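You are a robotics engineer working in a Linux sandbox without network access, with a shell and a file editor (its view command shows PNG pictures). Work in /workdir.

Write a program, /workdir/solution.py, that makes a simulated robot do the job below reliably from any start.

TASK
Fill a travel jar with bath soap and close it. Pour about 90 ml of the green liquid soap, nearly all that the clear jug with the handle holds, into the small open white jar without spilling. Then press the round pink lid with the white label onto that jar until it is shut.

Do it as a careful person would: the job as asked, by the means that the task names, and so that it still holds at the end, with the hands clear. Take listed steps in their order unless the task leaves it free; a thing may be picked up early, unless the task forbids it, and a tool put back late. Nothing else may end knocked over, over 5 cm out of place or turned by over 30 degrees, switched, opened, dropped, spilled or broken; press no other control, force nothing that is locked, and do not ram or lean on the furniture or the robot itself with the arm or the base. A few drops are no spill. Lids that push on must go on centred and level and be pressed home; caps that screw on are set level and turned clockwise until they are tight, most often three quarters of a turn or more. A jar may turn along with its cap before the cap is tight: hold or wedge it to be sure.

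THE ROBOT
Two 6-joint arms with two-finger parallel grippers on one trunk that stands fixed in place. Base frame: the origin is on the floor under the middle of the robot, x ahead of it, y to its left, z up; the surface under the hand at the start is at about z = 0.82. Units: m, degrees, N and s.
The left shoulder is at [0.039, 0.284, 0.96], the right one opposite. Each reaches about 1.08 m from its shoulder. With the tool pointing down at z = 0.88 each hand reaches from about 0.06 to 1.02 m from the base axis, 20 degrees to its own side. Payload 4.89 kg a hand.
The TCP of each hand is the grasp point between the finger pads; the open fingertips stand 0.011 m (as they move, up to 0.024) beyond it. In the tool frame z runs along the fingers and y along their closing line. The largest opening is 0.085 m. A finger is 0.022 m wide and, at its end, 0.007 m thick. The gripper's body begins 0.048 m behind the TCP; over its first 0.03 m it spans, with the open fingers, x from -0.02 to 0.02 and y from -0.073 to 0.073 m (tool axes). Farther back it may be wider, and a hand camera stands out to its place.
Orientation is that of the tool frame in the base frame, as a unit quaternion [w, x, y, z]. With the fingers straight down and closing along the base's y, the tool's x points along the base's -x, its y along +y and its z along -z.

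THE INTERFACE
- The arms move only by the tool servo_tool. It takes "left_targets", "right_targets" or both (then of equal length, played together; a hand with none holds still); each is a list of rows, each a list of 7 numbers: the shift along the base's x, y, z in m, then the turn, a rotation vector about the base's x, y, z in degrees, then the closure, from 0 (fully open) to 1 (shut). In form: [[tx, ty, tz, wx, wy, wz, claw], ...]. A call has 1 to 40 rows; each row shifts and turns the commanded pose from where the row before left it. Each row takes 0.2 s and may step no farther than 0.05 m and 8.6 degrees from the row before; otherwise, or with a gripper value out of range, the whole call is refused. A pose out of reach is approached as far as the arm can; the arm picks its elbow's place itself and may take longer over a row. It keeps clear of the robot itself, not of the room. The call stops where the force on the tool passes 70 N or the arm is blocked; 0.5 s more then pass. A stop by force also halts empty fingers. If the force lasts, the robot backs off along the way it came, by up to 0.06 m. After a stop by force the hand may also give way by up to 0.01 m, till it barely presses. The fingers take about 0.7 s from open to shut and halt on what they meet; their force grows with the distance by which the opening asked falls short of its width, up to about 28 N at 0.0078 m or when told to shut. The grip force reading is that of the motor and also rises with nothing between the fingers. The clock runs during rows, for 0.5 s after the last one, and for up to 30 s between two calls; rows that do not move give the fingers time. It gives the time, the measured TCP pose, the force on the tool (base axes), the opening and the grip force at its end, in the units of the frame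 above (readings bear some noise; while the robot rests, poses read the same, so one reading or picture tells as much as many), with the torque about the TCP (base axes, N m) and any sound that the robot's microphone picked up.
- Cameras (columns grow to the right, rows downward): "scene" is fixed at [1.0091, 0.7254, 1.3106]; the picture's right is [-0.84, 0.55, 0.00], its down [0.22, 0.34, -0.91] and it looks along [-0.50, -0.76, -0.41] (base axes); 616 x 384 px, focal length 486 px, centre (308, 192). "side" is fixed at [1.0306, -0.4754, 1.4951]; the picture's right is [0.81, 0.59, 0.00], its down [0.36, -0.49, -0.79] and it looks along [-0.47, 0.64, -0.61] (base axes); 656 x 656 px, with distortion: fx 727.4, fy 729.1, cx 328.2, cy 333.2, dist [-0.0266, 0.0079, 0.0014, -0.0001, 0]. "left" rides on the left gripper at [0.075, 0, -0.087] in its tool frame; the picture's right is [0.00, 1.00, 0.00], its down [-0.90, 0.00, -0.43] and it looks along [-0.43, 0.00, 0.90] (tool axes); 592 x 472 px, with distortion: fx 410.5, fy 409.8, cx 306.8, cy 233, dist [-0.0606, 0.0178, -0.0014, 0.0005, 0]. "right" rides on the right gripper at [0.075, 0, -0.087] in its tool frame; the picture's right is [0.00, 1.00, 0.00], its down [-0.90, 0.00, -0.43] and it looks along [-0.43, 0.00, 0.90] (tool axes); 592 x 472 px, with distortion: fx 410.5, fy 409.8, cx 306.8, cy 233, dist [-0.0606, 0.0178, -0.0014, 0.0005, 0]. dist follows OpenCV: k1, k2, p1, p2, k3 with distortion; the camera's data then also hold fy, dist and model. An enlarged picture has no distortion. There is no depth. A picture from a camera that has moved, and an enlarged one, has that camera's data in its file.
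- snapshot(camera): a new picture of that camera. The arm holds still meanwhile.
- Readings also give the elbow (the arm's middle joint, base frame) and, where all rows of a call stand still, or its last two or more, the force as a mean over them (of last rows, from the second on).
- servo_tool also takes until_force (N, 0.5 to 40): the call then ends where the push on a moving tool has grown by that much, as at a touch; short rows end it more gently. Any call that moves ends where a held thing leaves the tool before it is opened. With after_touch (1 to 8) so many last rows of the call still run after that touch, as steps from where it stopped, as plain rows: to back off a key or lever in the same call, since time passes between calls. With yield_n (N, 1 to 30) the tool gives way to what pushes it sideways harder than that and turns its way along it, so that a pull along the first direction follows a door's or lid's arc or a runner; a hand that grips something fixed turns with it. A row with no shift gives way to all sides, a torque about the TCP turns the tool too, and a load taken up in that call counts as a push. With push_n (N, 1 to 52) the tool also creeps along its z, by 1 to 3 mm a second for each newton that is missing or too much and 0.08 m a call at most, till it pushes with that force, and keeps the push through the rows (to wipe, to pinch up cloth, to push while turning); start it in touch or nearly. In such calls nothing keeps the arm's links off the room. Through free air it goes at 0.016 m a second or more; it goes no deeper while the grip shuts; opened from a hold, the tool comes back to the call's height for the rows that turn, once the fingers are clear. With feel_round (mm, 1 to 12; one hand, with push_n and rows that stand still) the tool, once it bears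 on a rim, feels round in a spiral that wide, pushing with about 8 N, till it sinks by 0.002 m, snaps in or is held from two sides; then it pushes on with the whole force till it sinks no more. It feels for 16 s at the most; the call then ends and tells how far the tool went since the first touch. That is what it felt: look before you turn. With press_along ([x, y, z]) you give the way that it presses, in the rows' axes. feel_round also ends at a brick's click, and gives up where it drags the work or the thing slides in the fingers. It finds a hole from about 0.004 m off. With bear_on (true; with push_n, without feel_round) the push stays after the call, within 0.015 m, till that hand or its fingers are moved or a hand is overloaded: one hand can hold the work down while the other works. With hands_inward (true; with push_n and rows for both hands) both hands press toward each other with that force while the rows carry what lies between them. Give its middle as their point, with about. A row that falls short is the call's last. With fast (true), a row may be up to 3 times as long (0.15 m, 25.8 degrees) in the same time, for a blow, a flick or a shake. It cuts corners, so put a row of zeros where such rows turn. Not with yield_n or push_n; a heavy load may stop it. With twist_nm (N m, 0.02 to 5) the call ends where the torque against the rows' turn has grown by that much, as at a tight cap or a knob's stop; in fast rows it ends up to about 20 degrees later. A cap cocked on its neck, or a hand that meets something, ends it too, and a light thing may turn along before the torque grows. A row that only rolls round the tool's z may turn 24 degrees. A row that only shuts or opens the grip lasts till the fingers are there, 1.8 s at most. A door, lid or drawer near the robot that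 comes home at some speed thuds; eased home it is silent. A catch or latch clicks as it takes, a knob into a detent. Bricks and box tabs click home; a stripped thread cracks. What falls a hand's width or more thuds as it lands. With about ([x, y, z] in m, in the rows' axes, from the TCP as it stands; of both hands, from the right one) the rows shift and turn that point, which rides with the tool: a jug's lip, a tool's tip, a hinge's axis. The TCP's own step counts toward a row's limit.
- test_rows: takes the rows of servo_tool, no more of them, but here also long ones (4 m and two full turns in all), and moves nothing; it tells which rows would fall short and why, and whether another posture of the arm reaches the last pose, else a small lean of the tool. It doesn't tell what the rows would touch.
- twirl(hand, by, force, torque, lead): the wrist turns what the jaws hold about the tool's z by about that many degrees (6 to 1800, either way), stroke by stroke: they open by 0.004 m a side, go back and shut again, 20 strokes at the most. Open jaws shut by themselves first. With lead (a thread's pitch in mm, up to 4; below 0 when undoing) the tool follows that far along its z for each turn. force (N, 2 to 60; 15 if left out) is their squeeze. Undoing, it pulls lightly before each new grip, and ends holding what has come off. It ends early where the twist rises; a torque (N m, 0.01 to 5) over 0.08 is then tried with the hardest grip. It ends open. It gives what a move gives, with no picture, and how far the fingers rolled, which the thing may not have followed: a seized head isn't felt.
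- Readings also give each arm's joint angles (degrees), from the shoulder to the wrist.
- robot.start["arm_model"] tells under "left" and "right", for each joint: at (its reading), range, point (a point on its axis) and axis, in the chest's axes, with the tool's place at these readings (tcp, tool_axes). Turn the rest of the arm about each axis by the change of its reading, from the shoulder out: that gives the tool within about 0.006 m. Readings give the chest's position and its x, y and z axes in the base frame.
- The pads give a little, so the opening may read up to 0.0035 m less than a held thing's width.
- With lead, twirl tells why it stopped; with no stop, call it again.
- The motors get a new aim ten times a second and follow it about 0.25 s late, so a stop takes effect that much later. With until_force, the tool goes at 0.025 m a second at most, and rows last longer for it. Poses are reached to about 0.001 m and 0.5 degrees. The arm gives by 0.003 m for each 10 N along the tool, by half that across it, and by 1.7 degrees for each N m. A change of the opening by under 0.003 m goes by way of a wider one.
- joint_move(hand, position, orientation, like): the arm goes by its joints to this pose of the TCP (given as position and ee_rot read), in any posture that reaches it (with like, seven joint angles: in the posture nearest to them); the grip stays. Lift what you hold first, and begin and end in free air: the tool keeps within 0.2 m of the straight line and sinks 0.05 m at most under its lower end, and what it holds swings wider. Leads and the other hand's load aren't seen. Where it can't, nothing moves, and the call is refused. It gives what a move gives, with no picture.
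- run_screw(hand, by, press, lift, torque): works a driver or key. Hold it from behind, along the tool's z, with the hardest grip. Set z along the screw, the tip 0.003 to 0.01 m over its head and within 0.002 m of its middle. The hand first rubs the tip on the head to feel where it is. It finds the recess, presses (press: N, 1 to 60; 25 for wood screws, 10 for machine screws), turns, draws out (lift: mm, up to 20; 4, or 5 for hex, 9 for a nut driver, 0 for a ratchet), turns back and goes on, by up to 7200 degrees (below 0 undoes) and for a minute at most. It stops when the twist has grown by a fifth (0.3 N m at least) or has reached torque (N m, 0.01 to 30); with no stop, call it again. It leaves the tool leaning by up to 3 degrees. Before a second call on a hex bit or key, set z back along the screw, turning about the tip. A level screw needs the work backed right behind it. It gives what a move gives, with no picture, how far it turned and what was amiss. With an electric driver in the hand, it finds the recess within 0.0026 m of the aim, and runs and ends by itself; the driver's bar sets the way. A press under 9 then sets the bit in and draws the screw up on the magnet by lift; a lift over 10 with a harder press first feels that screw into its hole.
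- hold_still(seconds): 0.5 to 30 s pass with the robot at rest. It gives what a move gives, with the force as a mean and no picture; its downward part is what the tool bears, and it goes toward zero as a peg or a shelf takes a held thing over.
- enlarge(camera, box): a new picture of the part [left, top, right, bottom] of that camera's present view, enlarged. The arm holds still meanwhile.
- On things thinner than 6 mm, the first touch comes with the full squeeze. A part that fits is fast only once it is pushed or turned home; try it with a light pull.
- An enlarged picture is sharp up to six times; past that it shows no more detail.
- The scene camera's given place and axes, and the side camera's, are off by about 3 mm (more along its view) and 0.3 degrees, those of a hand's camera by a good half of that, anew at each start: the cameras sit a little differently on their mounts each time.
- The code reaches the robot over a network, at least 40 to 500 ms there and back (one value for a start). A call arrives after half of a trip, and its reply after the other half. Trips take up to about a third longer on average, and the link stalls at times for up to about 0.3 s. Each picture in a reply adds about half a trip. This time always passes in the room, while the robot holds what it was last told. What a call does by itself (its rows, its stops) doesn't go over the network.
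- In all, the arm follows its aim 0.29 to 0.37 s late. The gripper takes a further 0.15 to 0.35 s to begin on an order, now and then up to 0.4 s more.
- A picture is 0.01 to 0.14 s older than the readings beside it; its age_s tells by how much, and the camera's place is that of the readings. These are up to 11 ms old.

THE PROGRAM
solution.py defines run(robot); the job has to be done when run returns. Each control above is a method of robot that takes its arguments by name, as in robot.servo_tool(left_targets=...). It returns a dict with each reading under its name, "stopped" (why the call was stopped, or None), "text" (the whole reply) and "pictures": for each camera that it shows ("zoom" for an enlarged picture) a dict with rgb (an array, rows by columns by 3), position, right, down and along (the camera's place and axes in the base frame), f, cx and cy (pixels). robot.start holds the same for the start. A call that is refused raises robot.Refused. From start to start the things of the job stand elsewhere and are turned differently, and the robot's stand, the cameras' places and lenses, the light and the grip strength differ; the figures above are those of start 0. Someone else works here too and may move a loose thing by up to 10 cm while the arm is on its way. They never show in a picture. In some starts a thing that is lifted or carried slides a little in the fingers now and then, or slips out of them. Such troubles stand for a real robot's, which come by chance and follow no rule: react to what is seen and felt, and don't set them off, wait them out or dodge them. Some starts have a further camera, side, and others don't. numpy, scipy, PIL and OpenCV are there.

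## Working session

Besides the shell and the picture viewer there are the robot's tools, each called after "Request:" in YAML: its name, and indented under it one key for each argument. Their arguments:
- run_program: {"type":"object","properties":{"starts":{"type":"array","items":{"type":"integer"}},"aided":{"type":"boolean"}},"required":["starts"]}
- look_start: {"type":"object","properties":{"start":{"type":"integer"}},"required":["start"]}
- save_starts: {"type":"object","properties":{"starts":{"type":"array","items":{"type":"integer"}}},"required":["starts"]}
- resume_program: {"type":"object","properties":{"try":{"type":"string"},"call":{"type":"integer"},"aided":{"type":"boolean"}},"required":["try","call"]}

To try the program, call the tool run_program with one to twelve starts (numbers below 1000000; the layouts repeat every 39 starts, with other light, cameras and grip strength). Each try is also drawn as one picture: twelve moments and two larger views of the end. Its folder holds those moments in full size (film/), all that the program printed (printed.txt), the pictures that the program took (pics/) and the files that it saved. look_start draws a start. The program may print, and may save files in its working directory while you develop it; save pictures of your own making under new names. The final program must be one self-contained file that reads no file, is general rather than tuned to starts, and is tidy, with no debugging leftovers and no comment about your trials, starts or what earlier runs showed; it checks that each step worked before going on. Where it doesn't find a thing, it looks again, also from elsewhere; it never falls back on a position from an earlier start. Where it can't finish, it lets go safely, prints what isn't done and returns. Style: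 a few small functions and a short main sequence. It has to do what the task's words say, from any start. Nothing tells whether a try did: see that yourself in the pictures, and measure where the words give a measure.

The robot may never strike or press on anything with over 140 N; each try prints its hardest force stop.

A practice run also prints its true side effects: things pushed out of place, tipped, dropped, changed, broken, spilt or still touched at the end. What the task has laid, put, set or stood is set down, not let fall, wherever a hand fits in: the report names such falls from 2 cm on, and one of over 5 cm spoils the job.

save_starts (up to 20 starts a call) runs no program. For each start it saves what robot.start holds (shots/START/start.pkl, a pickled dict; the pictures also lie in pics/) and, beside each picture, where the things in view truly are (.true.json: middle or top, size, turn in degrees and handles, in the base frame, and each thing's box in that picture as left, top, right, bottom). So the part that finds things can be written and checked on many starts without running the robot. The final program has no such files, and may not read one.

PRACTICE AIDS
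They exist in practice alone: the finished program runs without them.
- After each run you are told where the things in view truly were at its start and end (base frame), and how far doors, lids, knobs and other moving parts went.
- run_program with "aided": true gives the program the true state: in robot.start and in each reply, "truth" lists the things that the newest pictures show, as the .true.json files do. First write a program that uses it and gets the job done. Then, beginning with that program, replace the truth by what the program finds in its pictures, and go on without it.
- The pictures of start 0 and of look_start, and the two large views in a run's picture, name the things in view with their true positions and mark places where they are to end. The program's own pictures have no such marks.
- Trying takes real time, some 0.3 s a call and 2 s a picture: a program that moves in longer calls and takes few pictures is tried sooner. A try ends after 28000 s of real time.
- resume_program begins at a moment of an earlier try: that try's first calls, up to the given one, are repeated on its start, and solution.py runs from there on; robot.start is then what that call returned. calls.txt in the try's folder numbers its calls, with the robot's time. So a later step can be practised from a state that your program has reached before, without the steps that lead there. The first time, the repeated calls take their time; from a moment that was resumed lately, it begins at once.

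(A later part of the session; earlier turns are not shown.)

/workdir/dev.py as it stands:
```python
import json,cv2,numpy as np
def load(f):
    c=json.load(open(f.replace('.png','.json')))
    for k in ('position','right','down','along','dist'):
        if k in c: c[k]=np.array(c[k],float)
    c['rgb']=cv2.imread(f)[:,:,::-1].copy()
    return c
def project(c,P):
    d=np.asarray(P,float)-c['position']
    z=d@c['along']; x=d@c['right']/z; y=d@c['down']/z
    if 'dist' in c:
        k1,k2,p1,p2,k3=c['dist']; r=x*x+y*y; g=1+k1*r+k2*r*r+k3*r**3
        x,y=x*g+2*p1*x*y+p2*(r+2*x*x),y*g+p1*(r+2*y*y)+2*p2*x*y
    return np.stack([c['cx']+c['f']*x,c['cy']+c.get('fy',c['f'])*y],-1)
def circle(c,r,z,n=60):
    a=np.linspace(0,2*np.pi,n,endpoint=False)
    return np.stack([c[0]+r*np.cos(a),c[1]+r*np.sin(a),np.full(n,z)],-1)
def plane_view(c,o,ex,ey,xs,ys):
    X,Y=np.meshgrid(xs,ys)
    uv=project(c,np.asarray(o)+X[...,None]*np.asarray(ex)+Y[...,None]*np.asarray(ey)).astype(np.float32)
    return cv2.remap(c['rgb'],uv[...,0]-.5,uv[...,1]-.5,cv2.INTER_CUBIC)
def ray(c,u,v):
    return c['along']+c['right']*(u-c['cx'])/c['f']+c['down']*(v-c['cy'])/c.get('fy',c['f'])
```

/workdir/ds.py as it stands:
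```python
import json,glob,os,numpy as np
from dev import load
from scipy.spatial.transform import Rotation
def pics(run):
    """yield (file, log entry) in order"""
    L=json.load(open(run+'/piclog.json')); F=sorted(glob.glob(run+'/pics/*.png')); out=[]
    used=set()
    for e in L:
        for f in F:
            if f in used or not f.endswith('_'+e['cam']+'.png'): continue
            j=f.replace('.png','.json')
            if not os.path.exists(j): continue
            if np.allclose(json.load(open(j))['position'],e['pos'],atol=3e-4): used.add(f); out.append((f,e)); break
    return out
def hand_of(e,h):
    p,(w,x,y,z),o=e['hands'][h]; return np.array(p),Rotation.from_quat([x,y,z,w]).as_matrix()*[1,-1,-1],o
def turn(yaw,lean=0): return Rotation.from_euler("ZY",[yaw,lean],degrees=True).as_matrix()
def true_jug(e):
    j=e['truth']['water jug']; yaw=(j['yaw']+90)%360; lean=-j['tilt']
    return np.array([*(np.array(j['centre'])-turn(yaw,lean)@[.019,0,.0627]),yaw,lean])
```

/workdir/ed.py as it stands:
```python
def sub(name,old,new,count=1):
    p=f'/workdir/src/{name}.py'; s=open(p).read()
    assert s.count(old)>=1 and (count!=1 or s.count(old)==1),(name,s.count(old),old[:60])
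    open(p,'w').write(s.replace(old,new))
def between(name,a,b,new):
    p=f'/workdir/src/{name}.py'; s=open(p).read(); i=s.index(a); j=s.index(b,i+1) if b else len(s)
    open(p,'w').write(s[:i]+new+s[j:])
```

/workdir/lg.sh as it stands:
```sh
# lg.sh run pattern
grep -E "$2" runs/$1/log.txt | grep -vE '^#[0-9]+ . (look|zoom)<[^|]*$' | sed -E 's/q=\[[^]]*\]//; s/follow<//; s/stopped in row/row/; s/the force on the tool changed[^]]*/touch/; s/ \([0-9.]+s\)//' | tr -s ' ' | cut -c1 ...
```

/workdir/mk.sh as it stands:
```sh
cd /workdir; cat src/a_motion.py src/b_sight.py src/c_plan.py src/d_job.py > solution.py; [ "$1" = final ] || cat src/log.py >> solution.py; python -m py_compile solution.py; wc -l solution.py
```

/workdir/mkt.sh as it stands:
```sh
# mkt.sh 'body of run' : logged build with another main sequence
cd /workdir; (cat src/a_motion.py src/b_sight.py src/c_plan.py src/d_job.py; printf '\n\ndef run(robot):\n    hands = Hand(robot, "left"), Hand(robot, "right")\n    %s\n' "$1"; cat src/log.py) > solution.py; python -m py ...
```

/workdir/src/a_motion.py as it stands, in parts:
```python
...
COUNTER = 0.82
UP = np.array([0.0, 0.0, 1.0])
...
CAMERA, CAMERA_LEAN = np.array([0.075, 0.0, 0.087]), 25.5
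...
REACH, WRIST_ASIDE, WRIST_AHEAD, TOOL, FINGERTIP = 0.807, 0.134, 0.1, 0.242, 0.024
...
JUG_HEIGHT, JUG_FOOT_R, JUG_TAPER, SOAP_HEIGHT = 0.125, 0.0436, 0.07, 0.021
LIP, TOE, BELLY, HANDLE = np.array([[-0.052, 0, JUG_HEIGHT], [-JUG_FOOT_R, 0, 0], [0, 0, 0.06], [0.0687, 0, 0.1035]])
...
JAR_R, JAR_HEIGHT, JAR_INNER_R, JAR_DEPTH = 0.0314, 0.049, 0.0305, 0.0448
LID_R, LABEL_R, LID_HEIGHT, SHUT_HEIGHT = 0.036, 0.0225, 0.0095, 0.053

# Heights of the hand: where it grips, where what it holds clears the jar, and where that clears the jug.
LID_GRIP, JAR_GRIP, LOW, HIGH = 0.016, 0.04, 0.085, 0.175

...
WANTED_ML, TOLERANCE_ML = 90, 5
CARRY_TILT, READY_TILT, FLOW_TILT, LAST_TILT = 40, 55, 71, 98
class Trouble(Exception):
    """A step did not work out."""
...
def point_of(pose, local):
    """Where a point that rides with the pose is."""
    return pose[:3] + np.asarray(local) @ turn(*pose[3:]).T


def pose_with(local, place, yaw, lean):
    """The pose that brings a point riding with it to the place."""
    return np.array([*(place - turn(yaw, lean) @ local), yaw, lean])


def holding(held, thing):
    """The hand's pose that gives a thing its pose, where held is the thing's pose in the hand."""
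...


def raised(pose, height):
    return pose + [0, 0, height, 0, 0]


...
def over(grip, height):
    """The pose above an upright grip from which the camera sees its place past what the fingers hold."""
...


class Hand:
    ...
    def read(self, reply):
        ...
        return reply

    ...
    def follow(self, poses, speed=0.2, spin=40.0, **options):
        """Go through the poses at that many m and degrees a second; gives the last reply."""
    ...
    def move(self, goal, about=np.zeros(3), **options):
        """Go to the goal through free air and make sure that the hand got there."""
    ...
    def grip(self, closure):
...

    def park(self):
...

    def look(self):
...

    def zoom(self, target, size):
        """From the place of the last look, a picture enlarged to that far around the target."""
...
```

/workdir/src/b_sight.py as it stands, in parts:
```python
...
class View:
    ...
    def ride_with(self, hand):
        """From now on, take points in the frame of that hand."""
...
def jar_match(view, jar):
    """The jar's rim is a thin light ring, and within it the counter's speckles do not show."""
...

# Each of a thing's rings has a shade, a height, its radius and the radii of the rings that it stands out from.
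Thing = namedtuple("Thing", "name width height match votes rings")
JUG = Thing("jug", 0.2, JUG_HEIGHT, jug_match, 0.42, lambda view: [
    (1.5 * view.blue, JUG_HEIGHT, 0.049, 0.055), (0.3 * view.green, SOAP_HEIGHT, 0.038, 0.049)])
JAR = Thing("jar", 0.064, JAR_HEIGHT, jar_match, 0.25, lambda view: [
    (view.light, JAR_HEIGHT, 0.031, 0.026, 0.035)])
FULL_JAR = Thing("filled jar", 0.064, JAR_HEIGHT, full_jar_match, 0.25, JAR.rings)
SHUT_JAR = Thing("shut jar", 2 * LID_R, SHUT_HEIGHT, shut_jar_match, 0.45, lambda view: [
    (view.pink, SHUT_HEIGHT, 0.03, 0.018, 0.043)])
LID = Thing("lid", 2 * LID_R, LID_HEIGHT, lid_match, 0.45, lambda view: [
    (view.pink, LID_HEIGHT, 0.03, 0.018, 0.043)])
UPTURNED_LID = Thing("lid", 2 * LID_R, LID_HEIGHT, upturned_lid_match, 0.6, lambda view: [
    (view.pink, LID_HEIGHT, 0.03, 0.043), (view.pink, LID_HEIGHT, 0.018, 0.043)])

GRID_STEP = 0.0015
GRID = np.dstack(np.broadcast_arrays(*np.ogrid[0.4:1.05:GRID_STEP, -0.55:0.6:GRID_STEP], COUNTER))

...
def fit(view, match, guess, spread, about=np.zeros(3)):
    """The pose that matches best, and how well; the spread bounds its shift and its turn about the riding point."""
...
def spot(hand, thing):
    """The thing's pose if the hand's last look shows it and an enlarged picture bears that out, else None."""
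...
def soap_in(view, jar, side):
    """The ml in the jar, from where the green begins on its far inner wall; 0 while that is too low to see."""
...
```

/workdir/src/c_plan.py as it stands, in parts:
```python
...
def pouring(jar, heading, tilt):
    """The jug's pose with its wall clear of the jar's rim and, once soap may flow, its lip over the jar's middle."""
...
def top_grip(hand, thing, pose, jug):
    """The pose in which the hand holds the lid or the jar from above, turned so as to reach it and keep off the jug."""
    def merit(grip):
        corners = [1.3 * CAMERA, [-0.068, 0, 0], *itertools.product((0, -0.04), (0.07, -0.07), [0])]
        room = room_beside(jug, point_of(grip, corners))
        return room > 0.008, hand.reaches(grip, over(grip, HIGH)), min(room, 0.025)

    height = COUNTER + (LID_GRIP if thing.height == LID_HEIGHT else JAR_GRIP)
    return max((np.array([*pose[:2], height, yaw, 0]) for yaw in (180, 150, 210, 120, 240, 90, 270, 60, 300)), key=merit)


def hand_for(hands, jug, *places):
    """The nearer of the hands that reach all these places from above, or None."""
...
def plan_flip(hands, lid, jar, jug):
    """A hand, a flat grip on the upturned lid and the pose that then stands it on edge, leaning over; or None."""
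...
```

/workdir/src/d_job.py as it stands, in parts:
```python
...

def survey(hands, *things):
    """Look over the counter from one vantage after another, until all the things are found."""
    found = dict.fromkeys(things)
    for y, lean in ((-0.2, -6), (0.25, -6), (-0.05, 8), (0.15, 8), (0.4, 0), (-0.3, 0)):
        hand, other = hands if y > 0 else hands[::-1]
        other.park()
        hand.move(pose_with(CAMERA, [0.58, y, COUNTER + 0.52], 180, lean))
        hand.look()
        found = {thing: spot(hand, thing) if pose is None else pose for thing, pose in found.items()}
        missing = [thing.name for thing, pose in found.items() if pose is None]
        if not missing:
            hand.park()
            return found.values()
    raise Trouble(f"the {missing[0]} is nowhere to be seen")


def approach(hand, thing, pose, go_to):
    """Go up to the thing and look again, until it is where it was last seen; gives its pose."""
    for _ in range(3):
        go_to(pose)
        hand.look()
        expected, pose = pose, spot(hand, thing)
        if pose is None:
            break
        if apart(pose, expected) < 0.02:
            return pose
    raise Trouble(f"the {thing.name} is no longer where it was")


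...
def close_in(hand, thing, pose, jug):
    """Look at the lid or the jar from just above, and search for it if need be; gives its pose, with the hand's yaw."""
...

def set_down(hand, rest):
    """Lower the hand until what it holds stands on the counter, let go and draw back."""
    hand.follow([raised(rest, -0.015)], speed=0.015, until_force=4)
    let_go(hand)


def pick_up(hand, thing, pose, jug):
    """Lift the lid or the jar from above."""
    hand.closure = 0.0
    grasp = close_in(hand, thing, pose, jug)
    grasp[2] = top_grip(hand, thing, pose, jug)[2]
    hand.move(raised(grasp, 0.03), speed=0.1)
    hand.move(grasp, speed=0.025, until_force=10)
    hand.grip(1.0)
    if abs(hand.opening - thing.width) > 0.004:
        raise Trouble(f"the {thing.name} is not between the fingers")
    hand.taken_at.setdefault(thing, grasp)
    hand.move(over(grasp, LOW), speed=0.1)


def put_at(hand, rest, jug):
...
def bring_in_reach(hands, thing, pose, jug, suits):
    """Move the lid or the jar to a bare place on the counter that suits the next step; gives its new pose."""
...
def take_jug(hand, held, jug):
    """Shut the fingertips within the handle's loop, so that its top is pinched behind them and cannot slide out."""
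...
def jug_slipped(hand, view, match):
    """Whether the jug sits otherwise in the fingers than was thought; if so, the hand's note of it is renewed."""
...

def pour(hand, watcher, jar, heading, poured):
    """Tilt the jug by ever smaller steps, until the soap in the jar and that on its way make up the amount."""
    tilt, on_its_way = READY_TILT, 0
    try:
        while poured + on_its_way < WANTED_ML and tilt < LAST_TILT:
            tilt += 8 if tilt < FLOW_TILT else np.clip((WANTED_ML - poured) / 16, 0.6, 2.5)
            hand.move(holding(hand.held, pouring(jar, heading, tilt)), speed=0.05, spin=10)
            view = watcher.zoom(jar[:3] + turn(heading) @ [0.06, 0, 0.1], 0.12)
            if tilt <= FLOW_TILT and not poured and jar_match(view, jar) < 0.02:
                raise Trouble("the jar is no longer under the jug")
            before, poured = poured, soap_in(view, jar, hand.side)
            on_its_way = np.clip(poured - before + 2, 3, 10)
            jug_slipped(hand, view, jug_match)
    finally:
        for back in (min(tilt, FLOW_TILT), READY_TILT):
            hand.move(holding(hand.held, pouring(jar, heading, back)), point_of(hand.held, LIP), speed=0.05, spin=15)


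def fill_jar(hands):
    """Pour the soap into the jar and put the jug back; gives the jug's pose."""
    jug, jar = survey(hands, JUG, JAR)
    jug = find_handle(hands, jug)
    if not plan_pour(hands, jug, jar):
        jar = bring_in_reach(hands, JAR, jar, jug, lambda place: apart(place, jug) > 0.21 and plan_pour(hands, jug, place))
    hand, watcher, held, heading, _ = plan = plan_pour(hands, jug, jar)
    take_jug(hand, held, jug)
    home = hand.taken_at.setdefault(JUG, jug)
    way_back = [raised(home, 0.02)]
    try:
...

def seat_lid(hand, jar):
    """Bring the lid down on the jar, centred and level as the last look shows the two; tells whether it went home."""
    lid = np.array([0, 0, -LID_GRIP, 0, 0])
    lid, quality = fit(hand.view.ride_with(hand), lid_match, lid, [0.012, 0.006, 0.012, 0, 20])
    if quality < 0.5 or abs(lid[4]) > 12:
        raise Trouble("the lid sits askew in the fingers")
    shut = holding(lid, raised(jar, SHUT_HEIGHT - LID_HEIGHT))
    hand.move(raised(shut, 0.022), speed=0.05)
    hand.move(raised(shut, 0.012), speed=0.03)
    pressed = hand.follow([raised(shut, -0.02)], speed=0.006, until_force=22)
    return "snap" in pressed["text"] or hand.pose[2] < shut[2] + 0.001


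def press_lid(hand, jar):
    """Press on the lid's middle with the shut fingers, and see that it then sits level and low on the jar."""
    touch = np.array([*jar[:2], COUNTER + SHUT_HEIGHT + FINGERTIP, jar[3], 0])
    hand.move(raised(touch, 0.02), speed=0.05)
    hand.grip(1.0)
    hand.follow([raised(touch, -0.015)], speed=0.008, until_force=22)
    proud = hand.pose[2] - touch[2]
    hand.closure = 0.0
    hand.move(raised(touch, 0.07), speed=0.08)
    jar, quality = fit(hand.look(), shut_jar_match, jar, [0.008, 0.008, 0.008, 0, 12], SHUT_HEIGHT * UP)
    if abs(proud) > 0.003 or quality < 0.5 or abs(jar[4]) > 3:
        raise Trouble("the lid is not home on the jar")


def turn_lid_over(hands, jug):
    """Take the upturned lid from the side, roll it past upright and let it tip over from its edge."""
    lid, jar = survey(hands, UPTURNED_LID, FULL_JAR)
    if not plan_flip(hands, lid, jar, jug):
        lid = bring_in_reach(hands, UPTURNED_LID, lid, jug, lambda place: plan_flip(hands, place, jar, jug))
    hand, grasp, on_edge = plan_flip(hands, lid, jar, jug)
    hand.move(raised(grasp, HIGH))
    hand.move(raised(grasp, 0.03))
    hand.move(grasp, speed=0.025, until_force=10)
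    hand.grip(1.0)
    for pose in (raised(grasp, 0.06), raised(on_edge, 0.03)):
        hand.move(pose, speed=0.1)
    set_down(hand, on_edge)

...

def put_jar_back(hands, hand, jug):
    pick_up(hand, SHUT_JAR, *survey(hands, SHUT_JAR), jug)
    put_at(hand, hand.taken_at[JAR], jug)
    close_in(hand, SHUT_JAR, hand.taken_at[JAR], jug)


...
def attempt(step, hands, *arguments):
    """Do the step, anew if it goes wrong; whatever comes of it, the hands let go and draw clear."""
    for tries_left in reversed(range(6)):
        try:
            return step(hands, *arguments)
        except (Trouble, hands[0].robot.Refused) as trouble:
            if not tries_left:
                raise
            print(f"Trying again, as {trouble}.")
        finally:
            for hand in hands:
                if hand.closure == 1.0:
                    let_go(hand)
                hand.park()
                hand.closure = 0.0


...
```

View /workdir/runs/015_start2/film.png

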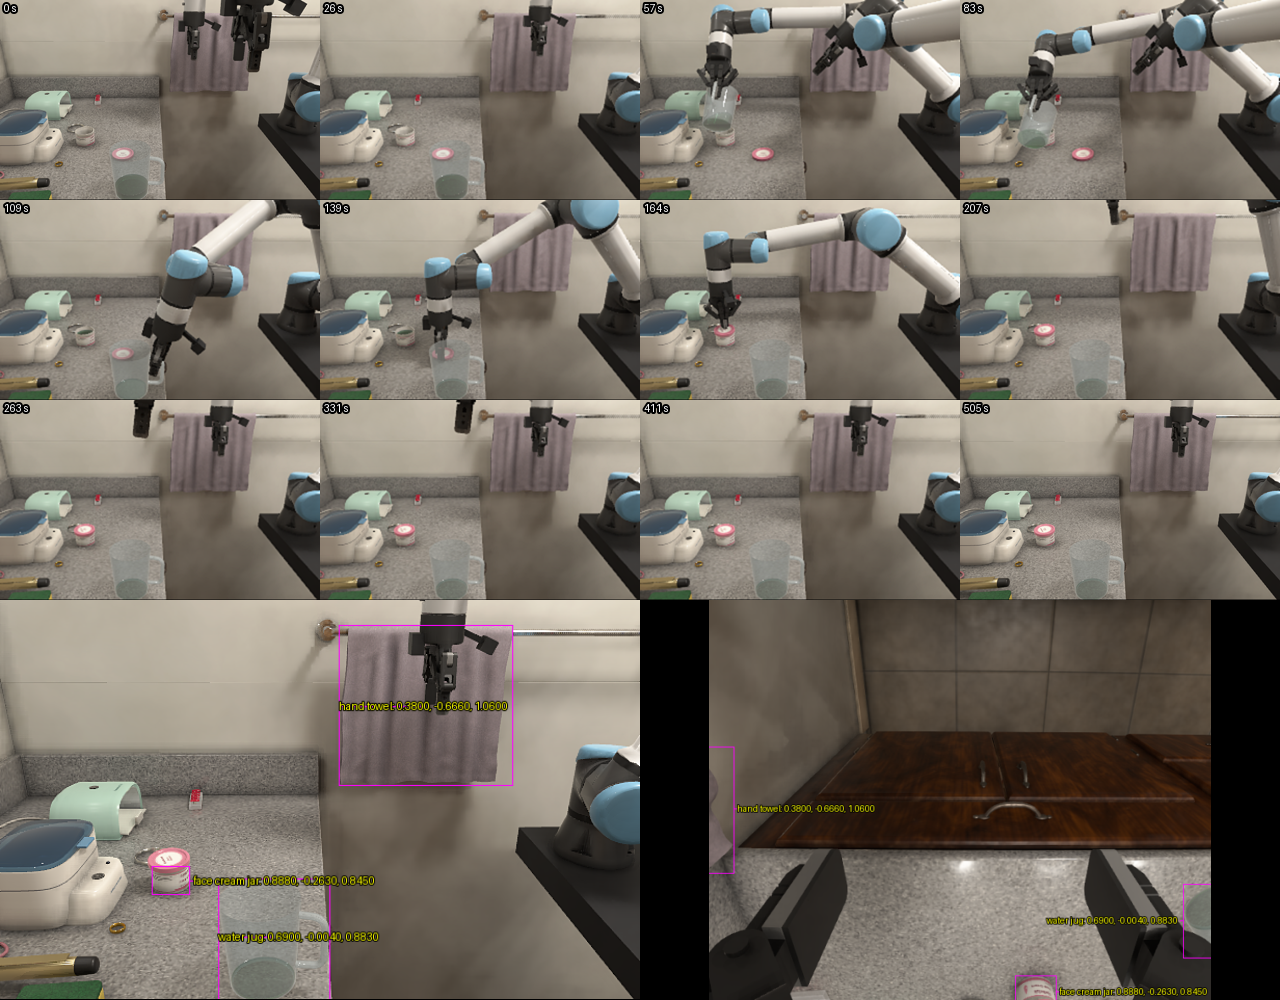

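```bash
cd /workdir && cat > t11.py <<'E'
import glob,re,sys,numpy as np
from ds import turn
np.set_printoptions(precision=1,suppress=True,linewidth=200)
A=[]
for f in sorted(sum((glob.glob(f'runs/{p}_*/log.txt') for p in sys.argv[1:]),[])):
    T={}; seq=[]
    for l in open(f):
        for m in re.finditer(r'\| (jar|lid) \(\[(\S+), (\S+), (\S+)\], (\S+), (\S+)\)',l): T[m[1]]=np.array(list(map(float,m.groups()[1:])))
        m=re.search(r'fit (\w+) \[(.*?)\] q=(\S+)',l)
        if m: T[m[1]]=np.array(m[2].split(),float); T['q']=m[3]
        if 'seat_lid' in l and 'p=[' in l and 'full_jar_match' in T:
            p=np.array(eval(re.search(r'p=(\[.*?\])',l)[1])); J,Ld=T['full_jar_match'],T['lid_match']
            goal=J[:3]+[0,0,.0435]-turn(J[3],-Ld[4])@Ld[:3]
            seq.append((p-goal)*1e3)
            if len(seq)==2: off=(T['lid']-T['jar'])[:2]*1e3; jar0=T['jar']
            if len(seq)==3:
                A.append(np.array(seq)[:,:2]); print(f[5:-8],*[s[:2] for s in seq],'dz',seq[2][2].round(1),'z',p[2],'lidoff',off,'goal-jar',(goal-jar0[:3])[:2]*1e3,'snap' in l,'lid',Ld[:3]*1e3,Ld[4].round(1),end=' ')
        if 'press_lid' in l and 'stopped' in l: print('press',eval(re.search(r'p=(\[.*?\])',l)[1])[2],end=' ')
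        if m and m[1]=='shut_jar_match' and seq: print('lean',T[m[1]][4].round(1)); seq=[]
A=np.array(A); print('\nstd',A.std((0,2)),'corr',np.corrcoef(A.transpose(1,0,2).reshape(3,-1)))
E
python t11.py 008 012 015
```

```text
press 0.8969 press 0.8968 press 0.8967 press 0.8968 012_start0 [ 0.3 -0.2] [1.  0.4] [0.8 0.9] dz -2.6 z 0.8792 lidoff [0. 1.] goal-jar [0.9 0.1] True lid [ -0.3   0.1 -20.7] 0.4 press 0.8966 lean 0.1
012_start15 [0.3 0. ] [-0.3 -0.6] [ 0.9 -0.4] dz -2.5 z 0.879 lidoff [-2.  0.] goal-jar [-0.7 -0. ] True lid [ -0.9   0.8 -18.8] 0.5 press 0.8968 lean -0.2
012_start16 [-0.1 -1.1] [0.3 1.3] [0.8 0.5] dz -2.9 z 0.8801 lidoff [-1.  1.] goal-jar [-1.6 -0.9] True lid [ -2.6  -0.2 -20.3] 0.3 press 0.8967 lean -0.1
012_start23 [-0.4 -0.3] [ 0.3 -0.8] [ 1.2 -0.4] dz -2.9 z 0.8796 lidoff [0. 0.] goal-jar [-1.3 -0.7] True lid [  0.1   0.2 -18.1] -0.0 press 0.8969 lean -0.5
012_start24 [-0.2  1.3] [-1.  -0.6] [ 2.3 -1.2] dz -3.4 z 0.8798 lidoff [-2.  0.] goal-jar [-4.4  0.1] True lid [ -2.7   0.5 -22.7] 0.3 press 0.8967 lean -0.9
012_start26 [ 1.5 -1.5] [0.4 1.4] [ 1.  -0.5] dz -1.7 z 0.8794 lidoff [0. 2.] goal-jar [ 0.5 -1.5] True lid [  1.    1.1 -18.3] 0.4 press 0.8968 lean -0.5
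012_start4 [ 1.2 -0.2] [-0.8 -0.4] [ 0.4 -0.8] dz -1.9 z 0.8783 lidoff [-2.  0.] goal-jar [-1.2  0.1] True lid [ -0.7   0.7 -15.9] 0.2 press 0.8968 lean -0.5
012_start6 [-0.8 -2.9] [-0.3  1. ] [1.  0.8] dz -2.1 z 0.8793 lidoff [-1.  1.] goal-jar [ 0.4 -0.5] True lid [  0.4  -0.4 -17.2] 0.1 press 0.8967 lean -0.0
012_start8 [0.2 0.4] [ 0.7 -0.3] [ 1.5 -0.2] dz -11.3 z 0.8712 lidoff [-1. -1.] goal-jar [-1.4 -0.5] True lid [  0.    0.6 -17.7] -0.0 press 0.8969 lean -0.2
015_start0 [-0.  -0.6] [-0.3 -0.4] [0.8 0.1] dz -1.9 z 0.8795 lidoff [-1.  0.] goal-jar [0.6 0.1] True lid [ -0.7   0.2 -20. ] -0.2 press 0.8967 lean 0.1
015_start2 [ 1.5 -0.6] [-0.9  1.2] [-0.3  1.7] dz 0.6 z 0.8827 lidoff [-1.  2.] goal-jar [ 0.  -0.6] False lid [  0.2   1.3 -18.1] 0.8 press 0.9014 lean 4.6
015_start23 [0.6 1.2] [ 1.7 -1. ] [-1.2  0.6] dz -5.1 z 0.8796 lidoff [1. 0.] goal-jar [-1.3 -1.4] True lid [  0.7   0.1 -19. ] 0.5 press 0.8969 lean -0.5
015_start47 [-1.  0.] [0.4 0.3] [1.1 0.1] dz -3.1 z 0.8792 lidoff [1. 0.] goal-jar [-0.4 -1.5] True lid [  0.3   1.8 -19.9] -0.1 press 0.8966 lean -0.1
015_start5 [-0.4 -0.7] [-0.  1.] [1.  1.3] dz -12.5 z 0.8678 lidoff [-1.  2.] goal-jar [ 0.2 -0.8] True lid [  0.3   0.7 -17. ] 0.6 press 0.8968 lean -0.1
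015_start7 [ 2.2 -0.4] [-0.4 -0.4] [0.2 0.1] dz -2.2 z 0.8793 lidoff [-1.  0.] goal-jar [-4.1  0.1] True lid [ -2.4   2.  -17.7] 0.4 press 0.897 lean -0.2

std [1.  0.8 0.8] corr [[ 1.  -0.5 -0.2]
 [-0.5  1.   0.1]
 [-0.2  0.1  1. ]]
```

```bash
cd /workdir && python - <<'E'
from ed import *
between('b_sight','# Each of a thing','GRID_STEP =','''# Each of a thing's rings has a shade, a height, its radius and the radii of the rings that it stands out from.
Thing = namedtuple("Thing", "name width height grip_height match votes rings")
JUG = Thing("jug", 0.2, JUG_HEIGHT, None, jug_match, 0.42, lambda view: [
    (1.5 * view.blue, JUG_HEIGHT, 0.049, 0.055), (0.3 * view.green, SOAP_HEIGHT, 0.038, 0.049)])
JAR = Thing("jar", 0.064, JAR_HEIGHT, 0.04, jar_match, 0.25, lambda view: [
    (view.light, JAR_HEIGHT, 0.031, 0.026, 0.035)])
SHUT_JAR = Thing("jar", 2 * LID_R, SHUT_HEIGHT, 0.04, shut_jar_match, 0.45, lambda view: [
    (view.pink, SHUT_HEIGHT, 0.03, 0.018, 0.043)])
LID = Thing("lid", 2 * LID_R, LID_HEIGHT, 0.016, lid_match, 0.45, lambda view: [
    (view.pink, LID_HEIGHT, 0.03, 0.018, 0.043)])
UPTURNED_LID = LID._replace(match=upturned_lid_match, votes=0.6, rings=lambda view: [
    (view.pink, LID_HEIGHT, 0.03, 0.043), (view.pink, LID_HEIGHT, 0.018, 0.043)])
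FULL_JAR = JAR._replace(match=full_jar_match)
LID_ON_JAR = SHUT_JAR._replace(name="lid", grip_height=0.059)

''')
sub('a_motion','''# Heights of the hand: where it grips, where what it holds clears the jar, and where that clears the jug.
LID_GRIP, JAR_GRIP, LOW, HIGH = 0.016, 0.04, 0.085, 0.175''','''# Heights of the hand: where what it holds clears the jar, and where that clears the jug.
LOW, HIGH = 0.085, 0.175''')
sub('c_plan','''    height = COUNTER + (LID_GRIP if thing.height == LID_HEIGHT else JAR_GRIP)
    return max((np.array([*pose[:2], height, yaw, 0]) for yaw in (180, 150, 210, 120, 240, 90, 270, 60, 300)), key=merit)''','''    yaws = 180, 150, 210, 120, 240, 90, 270, 60, 300
    return max((np.array([*pose[:2], COUNTER + thing.grip_height, yaw, 0]) for yaw in yaws), key=merit)''')
between('d_job','def survey','def approach','''def search(hands, *things):
    """Look over the counter from one vantage after another; gives the things' poses, and None for any not found."""
    found = dict.fromkeys(things)
    for y, lean in ((-0.2, -6), (0.25, -6), (-0.05, 8), (0.15, 8), (0.4, 0), (-0.3, 0)):
        hand, other = hands if y > 0 else hands[::-1]
        other.park()
        hand.move(pose_with(CAMERA, [0.58, y, COUNTER + 0.52], 180, lean))
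        hand.look()
        found = {thing: spot(hand, thing) if pose is None else pose for thing, pose in found.items()}
        hand.park()
        if all(pose is not None for pose in found.values()):
            break
    return list(found.values())


def find(hands, *things):
    poses = search(hands, *things)
    for thing, pose in zip(things, poses):
        if pose is None:
            raise Trouble(f"the {thing.name} is nowhere to be seen")
    return poses


''')
sub('d_job','''    grasp[2] = top_grip(hand, thing, pose, jug)[2]''','''    grasp[2] = COUNTER + thing.grip_height''')
sub('d_job','''    hand.move(over(grasp, LOW), speed=0.1)''','''    hand.move(raised(grasp, LOW - thing.grip_height), speed=0.1)''')
sub('d_job','''    set_down(hand, rest)
''','''    set_down(hand, raised(rest, COUNTER + LID.grip_height - rest[2]))
''')
sub('d_job','survey(hands, JUG, JAR)','find(hands, JUG, JAR)')
sub('d_job','survey(hands, SHUT_JAR)','find(hands, SHUT_JAR)')
between('d_job','def pour(','def fill_jar','''def pour(hand, watcher, jar, heading, poured):
    """Tilt the jug by ever smaller steps, until the soap in the jar and that on its way make up the amount."""
    tilt, gain = READY_TILT, 0
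    try:
        while poured + max(gain, 2) < WANTED_ML and tilt < LAST_TILT:
            tilt += 8 if tilt < FLOW_TILT else np.clip((WANTED_ML - poured - gain) / 16, 0.3, 2.5)
            hand.move(holding(hand.held, pouring(jar, heading, tilt)), speed=0.05, spin=10)
            view = watcher.zoom(jar[:3] + turn(heading) @ [0.06, 0, 0.1], 0.12)
            if tilt <= FLOW_TILT and not poured and jar_match(view, jar) < 0.02:
                raise Trouble("the jar is no longer under the jug")
            before, poured = poured, soap_in(view, jar, hand.side)
            gain = np.clip(poured - before, 0, 16)
            jug_slipped(hand, view, jug_match)
    finally:
        for back in (min(tilt, FLOW_TILT), READY_TILT):
            hand.move(holding(hand.held, pouring(jar, heading, back)), point_of(hand.held, LIP), speed=0.05, spin=15)


''')
between('d_job','def seat_lid','def put_jar_back','''def seat_lid(hand, jar):
    """Press the lid onto the jar, centred and level as the last look shows the two, and let go of it."""
    lid = np.array([0, 0, -LID.grip_height, 0, 0])
    lid, quality = fit(hand.view.ride_with(hand), lid_match, lid, [0.012, 0.006, 0.012, 0, 20])
    if quality < 0.5 or abs(lid[4]) > 12:
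        raise Trouble("the lid sits askew in the fingers")
    shut = holding(lid, raised(jar, SHUT_HEIGHT - LID_HEIGHT))
    hand.move(raised(shut, 0.022), speed=0.05)
    hand.move(raised(shut, 0.012), speed=0.03)
    hand.follow([raised(shut, -0.02)], speed=0.006, until_force=22)
    hand.grip(0.0)


def press_lid(hand, jar):
    """Press on the lid's middle with the shut fingers; tells whether it then sits low and level on the jar."""
    touch = np.array([*jar[:2], COUNTER + SHUT_HEIGHT + FINGERTIP, jar[3], 0])
    hand.move(raised(touch, 0.02), speed=0.05)
    hand.grip(1.0)
    hand.follow([raised(touch, -0.015)], speed=0.008, until_force=22)
    proud = hand.pose[2] - touch[2]
    hand.closure = 0.0
    hand.move(raised(touch, 0.07), speed=0.08)
    jar, quality = fit(hand.look(), shut_jar_match, jar, [0.008, 0.008, 0.008, 0, 12], SHUT_HEIGHT * UP)
    return abs(proud) < 0.002 and quality > 0.5 and abs(jar[4]) < 3


def refit_lid(hands, jug):
    """Press the lid that lies on the jar; if it does not go home, lay it on the counter again."""
    jar, = find(hands, SHUT_JAR)
    hand = hand_for(hands, jug, jar) or hands[1]
    if not press_lid(hand, close_in(hand, SHUT_JAR, jar, jug)):
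        bring_in_reach(hands, LID_ON_JAR, jar, jug, lambda place: hand_for(hands, jug, place, jar))
        raise Trouble("the lid had to come off again")


def turn_lid_over(hands, jar, jug):
    """Take the upturned lid from the side, roll it past upright and let it tip over from its edge; gives its pose."""
    lid, = find(hands, UPTURNED_LID)
    if not plan_flip(hands, lid, jar, jug):
        lid = bring_in_reach(hands, UPTURNED_LID, lid, jug, lambda place: plan_flip(hands, place, jar, jug))
    hand, grasp, on_edge = plan_flip(hands, lid, jar, jug)
    hand.move(raised(grasp, HIGH))
    hand.move(raised(grasp, 0.03))
    hand.move(grasp, speed=0.025, until_force=10)
    hand.grip(1.0)
    for pose in (raised(grasp, 0.06), raised(on_edge, 0.03)):
        hand.move(pose, speed=0.1)
    set_down(hand, on_edge)
    hand.park()
    return find(hands, LID)[0]


def shut_jar(hands, jug):
    lid, jar = search(hands, LID, FULL_JAR)
    if jar is None:
        return refit_lid(hands, jug)
    if lid is None:
        lid = turn_lid_over(hands, jar, jug)
    if not hand_for(hands, jug, lid, jar):
        lid = bring_in_reach(hands, LID, lid, jug, lambda place: hand_for(hands, jug, place, jar))
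    hand = hand_for(hands, jug, lid, jar)
    pick_up(hand, LID, lid, jug)
    try:
        jar = close_in(hand, FULL_JAR, jar, jug)
        seat_lid(hand, jar)
    finally:
        if hand.closure and hand.opening > 0.065:
            put_at(hand, top_grip(hand, LID, lid, jug), jug)
    if not press_lid(hand, jar):
        raise Trouble("the lid is not home on the jar")


''')
sub('d_job','reversed(range(6))','reversed(range(9))')
E
grep -n "LID_GRIP\|survey" src/*.py; sed -n '76,90p' runs/015_start2/calls.txt | cut -c1-100
sh mkt.sh 'attempt(shut_jar, hands, np.array([0.708,-0.009,0.82,165,0])); print("done")'
```

```text
76 141.1 s servo_tool
77 144.0 s servo_tool
78 144.3 s snapshot
79 146.9 s servo_tool
80 148.2 s servo_tool
81 153.4 s servo_tool
82 155.1 s servo_tool
83 156.8 s servo_tool
84 159.1 s servo_tool
85 163.8 s servo_tool
86 166.4 s servo_tool
87 166.6 s snapshot
88 168.4 s servo_tool
89 172.3 s servo_tool
90 174.9 s servo_tool
```

Request:
resume_program:
  try: "015_start2"
  call: 88
  aided: true

```text
start 2: the program ran to its end; ended at 239 s after 35 calls; force stops 0; side effects: none; picture: runs/016_start2/film.png
truly, at the start (base frame, m): water jug middle [0.69, -0.001, 0.883], turned 75.0 degrees; face cream jar middle [0.888, -0.263, 0.845], turned -89.0 degrees; hand towel middle [0.38, -0.666, 1.06], its own corners [[0.569, -0.655, 0.871], [0.193, -0.661, 0.874], [0.195, -0.685, 0.902], [0.554, -0.682, 0.905]], 5% lying open; lid middle [0.75, -0.18, 0.825], turned 0.0 degrees
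truly, at the end (base frame, m): water jug middle [0.69, -0.004, 0.883], turned 75.0 degrees; face cream jar middle [0.888, -0.263, 0.845], turned -90.0 degrees; hand towel middle [0.38, -0.666, 1.06], its own corners [[0.569, -0.655, 0.871], [0.193, -0.661, 0.874], [0.195, -0.685, 0.902], [0.554, -0.682, 0.905]], 5% lying open
truly, parts that move: jewelry cleaner start key slides from 0 (shut) to 2 (open) mm: -0 at the start, -0 to -0 on the way, -0 at the end; curling iron clamp turns from 0 (shut) to 18 (open) degrees: -0 at the start, -0 to -0 on the way, -0 at the end; hair dryer switch slides from 0 (shut) to 12 (open) mm: -0 at the start, -0 to -0 on the way, -0 at the end; hair drawer slides from 0 (shut) to 370 (open) mm: 0 at the start, 0 to 0 on the way, 0 at the end; jewelry cleaner lid turns from 0 (shut) to 105 (open) degrees: -0 at the start, -0 to -0 on the way, -0 at the end; nail lamp tray slides from 0 (shut) to 105 (open) mm: 0 at the start, 0 to 0 on the way, 0 at the end; curling iron switch slides from 0 (shut) to 12 (open) mm: 0 at the start, 0 to 0 on the way, 0 at the end
done
```

```bash
cd /workdir && sh lg.sh 016_start2 'seat_lid|press_lid|fit (lid_match|shut_jar|full_jar)|pick_up|put_at|let_go' 220 | head -50
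```

```text
 fit lid_match [ 0.9203 -0.2683 0.82 0. 0. ] q=0.46
 fit shut_jar_match [ 0.8899 -0.2635 0.82 0. 0. ] q=0.68
 fit shut_jar_match [ 0.8865 -0.262 0.823 120.1546 0. ] q=0.80
#29 r move<press_lid t=223.5 p=[0.8877, -0.2621, 0.9164] w=0.0849 F=[-1.0, 0.7, -0.1] 
#30 r grip<press_lid<refit_lid t=225.8 p=[0.8877, -0.2622, 0.9163] w=0.0001 F=[-0.2, -0.6, -0.3] 
#31 r press_lid<refit_lid t=231.0 p=[0.8863, -0.2614, 0.8968] w=0.0001 F=[-0.3, 0.0, 4.1] ['heard: snap', 'row 22 (right hand): touch] | jar ([0.888, -0.263, 0.845], -90.0, 0) | lid ([0.888, -0.263, 0.868], -65.0, 0)
#32 r move<press_lid t=232.9 p=[0.8874, -0.2614, 0.9655] w=0.0852 F=[-0.1, 0.0, 0.2] 
 fit shut_jar_match [ 0.8872 -0.264 0.818 120.1546 -0.3623] q=0.71
```

```bash
cd /workdir && sh mkt.sh 'jug=np.array([0.708,-0.009,0.82,165,0]); h=hands[1]; h.closure=1.0; jar=close_in(h,FULL_JAR,np.array([.888,-.264,.82,0,0]),jug); seat_lid(h,jar+[.006,.006,0,0,0]); print(press_lid(h,jar)); h.park(); attempt(shut_jar, hands, jug); print("done")'
```

```text
(no output)
```

Request:
resume_program:
  try: "015_start2"
  call: 77
  aided: true

```text
start 2: the program ran to its end; ended at 335 s after 92 calls; force stops 0; side effects: none; picture: runs/017_start2/film.png
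truly, at the start (base frame, m): water jug middle [0.69, -0.001, 0.883], turned 75.0 degrees; face cream jar middle [0.888, -0.263, 0.845], turned -89.0 degrees; hand towel middle [0.38, -0.666, 1.06], its own corners [[0.569, -0.655, 0.871], [0.193, -0.661, 0.874], [0.195, -0.685, 0.902], [0.554, -0.682, 0.905]], 5% lying open; lid middle [0.75, -0.18, 0.825], turned 0.0 degrees
truly, at the end (base frame, m): water jug middle [0.69, -0.004, 0.883], turned 75.0 degrees; face cream jar middle [0.892, -0.263, 0.845], turned -89.0 degrees; hand towel middle [0.38, -0.666, 1.06], its own corners [[0.569, -0.655, 0.871], [0.193, -0.661, 0.874], [0.195, -0.685, 0.902], [0.554, -0.682, 0.905]], 5% lying open
truly, parts that move: jewelry cleaner start key slides from 0 (shut) to 2 (open) mm: -0 at the start, -0 to -0 on the way, -0 at the end; curling iron clamp turns from 0 (shut) to 18 (open) degrees: -0 at the start, -0 to -0 on the way, -0 at the end; hair dryer switch slides from 0 (shut) to 12 (open) mm: -0 at the start, -0 to -0 on the way, -0 at the end; hair drawer slides from 0 (shut) to 370 (open) mm: 0 at the start, 0 to 0 on the way, 0 at the end; jewelry cleaner lid turns from 0 (shut) to 105 (open) degrees: -0 at the start, -0 to -0 on the way, -0 at the end; nail lamp tray slides from 0 (shut) to 105 (open) mm: 0 at the start, 0 to 0 on the way, 0 at the end; curling iron switch slides from 0 (shut) to 12 (open) mm: 0 at the start, 0 to 0 on the way, 0 at the end; makeup drawer slides from 0 (shut) to 370 (open) mm: 0 at the start, 0 to 0 on the way, 0 at the end
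False
Trying again, as the lid had to come off again.
done
```

```bash
cd /workdir && sh lg.sh 017_start2 'seat_lid|press_lid|fit (lid_match|shut_jar|full_jar)|pick_up|put_at|let_go' 200 | head -50
```

```text
 fit full_jar_match [ 0.8864 -0.2642 0.8199 119.8421 0. ] q=0.60
 fit lid_match [ 0.0003 0.0018 -0.0179 0. 0.6713] q=0.80
#3 r move<seat_lid t=148.0 p=[0.8937, -0.2579, 0.9034] w=0.0721 F=[-0.4, -0.3, 0.3] | lid ([0.893, -0.256, 0.892], -60.0, 1)
#4 r move<seat_lid t=149.3 p=[0.8947, -0.2567, 0.8929] w=0.0721 F=[0.6, -0.5, 0.3] | lid ([0.894, -0.255, 0.882], -60.0, 0)
#5 r seat_lid t=153.9 p=[0.8954, -0.2568, 0.885] w=0.0721 F=[1.0, -0.3, 3.0] ['row 19 (right hand): touch] | lid ([0.895, -0.256, 0.874], -60.0, 0)
#6 r grip<seat_lid t=155.6 p=[0.8954, -0.2568, 0.884] w=0.0853 F=[-0.1, -0.1, 0.1] | lid ([0.895, -0.255, 0.872], -60.0, 11)
#7 r move<press_lid t=157.3 p=[0.8863, -0.2646, 0.9169] w=0.0853 F=[0.1, 0.2, 0.0] 
#8 r grip<press_lid t=159.6 p=[0.8855, -0.2645, 0.9169] w=0.0002 F=[-0.5, -0.1, 0.1] 
#9 r press_lid t=164.3 p=[0.8869, -0.2647, 0.9022] w=0.0002 F=[0.8, -0.6, 3.2] ['row 20 (right hand): touch] | lid ([0.896, -0.255, 0.874], -60.0, 0)
#10 r move<press_lid t=166.9 p=[0.8852, -0.2635, 0.9661] w=0.085 F=[0.1, -0.2, -0.1] | lid ([0.896, -0.254, 0.872], -60.0, 12)
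 fit shut_jar_match [ 0.8957 -0.2583 0.8214 119.8421 2.6875] q=0.55
 fit lid_match [ 0.9282 -0.2612 0.82 0. 0. ] q=0.54
 fit shut_jar_match [ 0.8974 -0.2571 0.82 0. 0. ] q=0.51
 fit shut_jar_match [ 0.8948 -0.2546 0.8234 90.1621 0. ] q=0.71
#41 r move<press_lid t=224.7 p=[0.8944, -0.2538, 0.9169] w=0.085 F=[0.4, -0.4, -0.1] 
#42 r grip<press_lid<refit_lid t=227.0 p=[0.8944, -0.2539, 0.9174] w=0.0 F=[-0.3, 0.1, 0.0] 
#43 r press_lid<refit_lid t=232.1 p=[0.8947, -0.2543, 0.9019] w=0.0 F=[-1.1, 0.0, 3.3] ['row 22 (right hand): touch] | lid ([0.897, -0.254, 0.872], -60.0, 8)
#44 r move<press_lid t=234.1 p=[0.894, -0.2555, 0.9663] w=0.0852 F=[0.3, -0.1, 0.5] | lid ([0.897, -0.254, 0.872], -60.0, 12)
 fit shut_jar_match [ 0.8959 -0.2646 0.8203 90.1621 10.752 ] q=0.66
 fit shut_jar_match [ 0.8955 -0.2539 0.8227 89.5955 0. ] q=0.72
#52 r move<pick_up t=248.2 p=[0.8956, -0.2536, 0.9094] w=0.0852 F=[0.4, -0.7, 0.5] 
#53 r move<pick_up t=250.5 p=[0.8955, -0.2524, 0.878] w=0.0852 F=[0.3, 0.3, -0.5] 
#54 r grip<pick_up<bring_in_reach t=253.5 p=[0.8953, -0.2526, 0.8791] w=0.0712 F=[0.0, -0.9, 2.3] | jar ([0.892, -0.263, 0.845], -89.0, 0) | lid ([0.895, -0.258, 0.876], -53.0, 18)
#55 r move<pick_up t=254.8 p=[0.8954, -0.2542, 0.9035] w=0.0712 F=[-0.5, 0.5, 1.2] | jar ([0.892, -0.263, 0.845], -88.0, 0) | lid ([0.895, -0.259, 0.901], -53.0, 18)
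#59 r move<put_at t=262.6 p=[0.6887, 0.1465, 0.9] w=0.0712 F=[0.1, 0.5, 0.5] | lid ([0.693, 0.144, 0.897], 8.0, 18)
#60 r set_down<put_at t=268.0 p=[0.6889, 0.1462, 0.8386] w=0.0712 F=[0.4, -0.2, 1.1] ['row 23 (right hand): touch] | lid ([0.693, 0.144, 0.836], 8.0, 18)
#61 r grip<let_go<set_down t=269.7 p=[0.6888, 0.1462, 0.8386] w=0.0853 F=[0.0, 0.2, -0.2] | lid ([0.693, 0.141, 0.825], 7.0, 0)
#62 r let_go<set_down t=271.4 p=[0.6875, 0.1464, 0.909] w=0.0853 F=[0.2, -0.1, -0.2] 
 fit lid_match [0.6925 0.1377 0.82 0. 0. ] q=0.76
 fit full_jar_match [ 0.8934 -0.2656 0.82 0. 0. ] q=1.14
 fit lid_match [ 0.6919 0.1393 0.8176 120.411 0. ] q=0.75
#74 r move<pick_up t=292.9 p=[0.6918, 0.1396, 0.8655] w=0.0853 F=[-0.3, 0.0, -1.0] 
#75 r move<pick_up t=294.9 p=[0.692, 0.1398, 0.8375] w=0.0853 F=[0.3, -0.2, -0.6] 
#76 r grip<pick_up<shut_jar t=297.3 p=[0.692, 0.1398, 0.838] w=0.0719 F=[0.2, 0.1, -0.2] | lid ([0.692, 0.14, 0.825], 6.0, 0)
#77 r move<pick_up t=299.0 p=[0.6931, 0.1389, 0.905] w=0.0719 F=[-0.1, 0.6, 1.1] | lid ([0.693, 0.139, 0.892], 6.0, 0)
 fit full_jar_match [ 0.8908 -0.264 0.8207 89.8377 0. ] q=0.70
 fit lid_match [-0.0009 0.0017 -0.0204 0. 0.6465] q=0.80
#82 r move<seat_lid t=309.0 p=[0.8934, -0.2625, 0.9062] w=0.0719 F=[-0.3, 0.1, -0.3] | lid ([0.894, -0.262, 0.893], -24.0, 0)
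#83 r move<seat_lid t=310.2 p=[0.8924, -0.2625, 0.8966] w=0.0719 F=[-0.4, -0.4, -0.3] | lid ([0.892, -0.262, 0.883], -24.0, 0)
#84 r seat_lid<shut_jar t=316.0 p=[0.8921, -0.2633, 0.8815] w=0.0719 F=[-1.0, -0.3, 3.1] ['heard: snap', 'row 25 (right hand): touch] | jar ([0.892, -0.263, 0.845], -89.0, 0) | lid ([0.892, -0.263, 0.
#85 r grip<seat_lid<shut_jar t=317.7 p=[0.8919, -0.2634, 0.8804] w=0.0849 F=[-0.6, -0.9, 0.5] 
#86 r move<press_lid t=319.4 p=[0.8902, -0.263, 0.9173] w=0.0849 F=[0.2, 0.3, 0.0] 
#87 r grip<press_lid<shut_jar t=321.7 p=[0.8901, -0.2631, 0.9176] w=0.0 F=[0.2, -0.2, -0.5] 
#88 r press_lid<shut_jar t=327.3 p=[0.8903, -0.2637, 0.8967] w=0.0 F=[-0.2, 0.2, 2.8] ['row 23 (right hand): touch]
#89 r move<press_lid t=329.2 p=[0.8904, -0.2644, 0.9667] w=0.0852 F=[-0.2, -0.3, 0.6] 
 fit shut_jar_match [ 0.891 -0.2634 0.8179 89.8377 -0.2659] q=0.73
```

```bash
cd /workdir && cp -r src old/src_017 && sh mk.sh && cat > sm.py <<'E'
import sys,glob,re
for f in sorted(glob.glob(f'runs/{sys.argv[1]}_*/log.txt')):
    L=open(f).read(); so=re.findall(r'soap_in (\S+) rim=(\S+)',L)
    lid=re.findall(r'lid \((\[.*?\]), \S+, (\d+)\)',L)
    print(f[5:-8],'soap',' '.join(f'{float(a):.0f}' for a,b in so),'rim',[b for a,b in so[1:3]],'grips',re.findall(r'grip<take_jug.*? w=(\S+)',L),'snap',L.count('heard: snap'),'thud',L.count('thud'),'lid',lid[-1] if lid else None)
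    for l in re.findall(r'jug_slipped (True.*?) \(',L): print('    ',re.sub(' +',' ',l))
E
```

```text
852 solution.py
```

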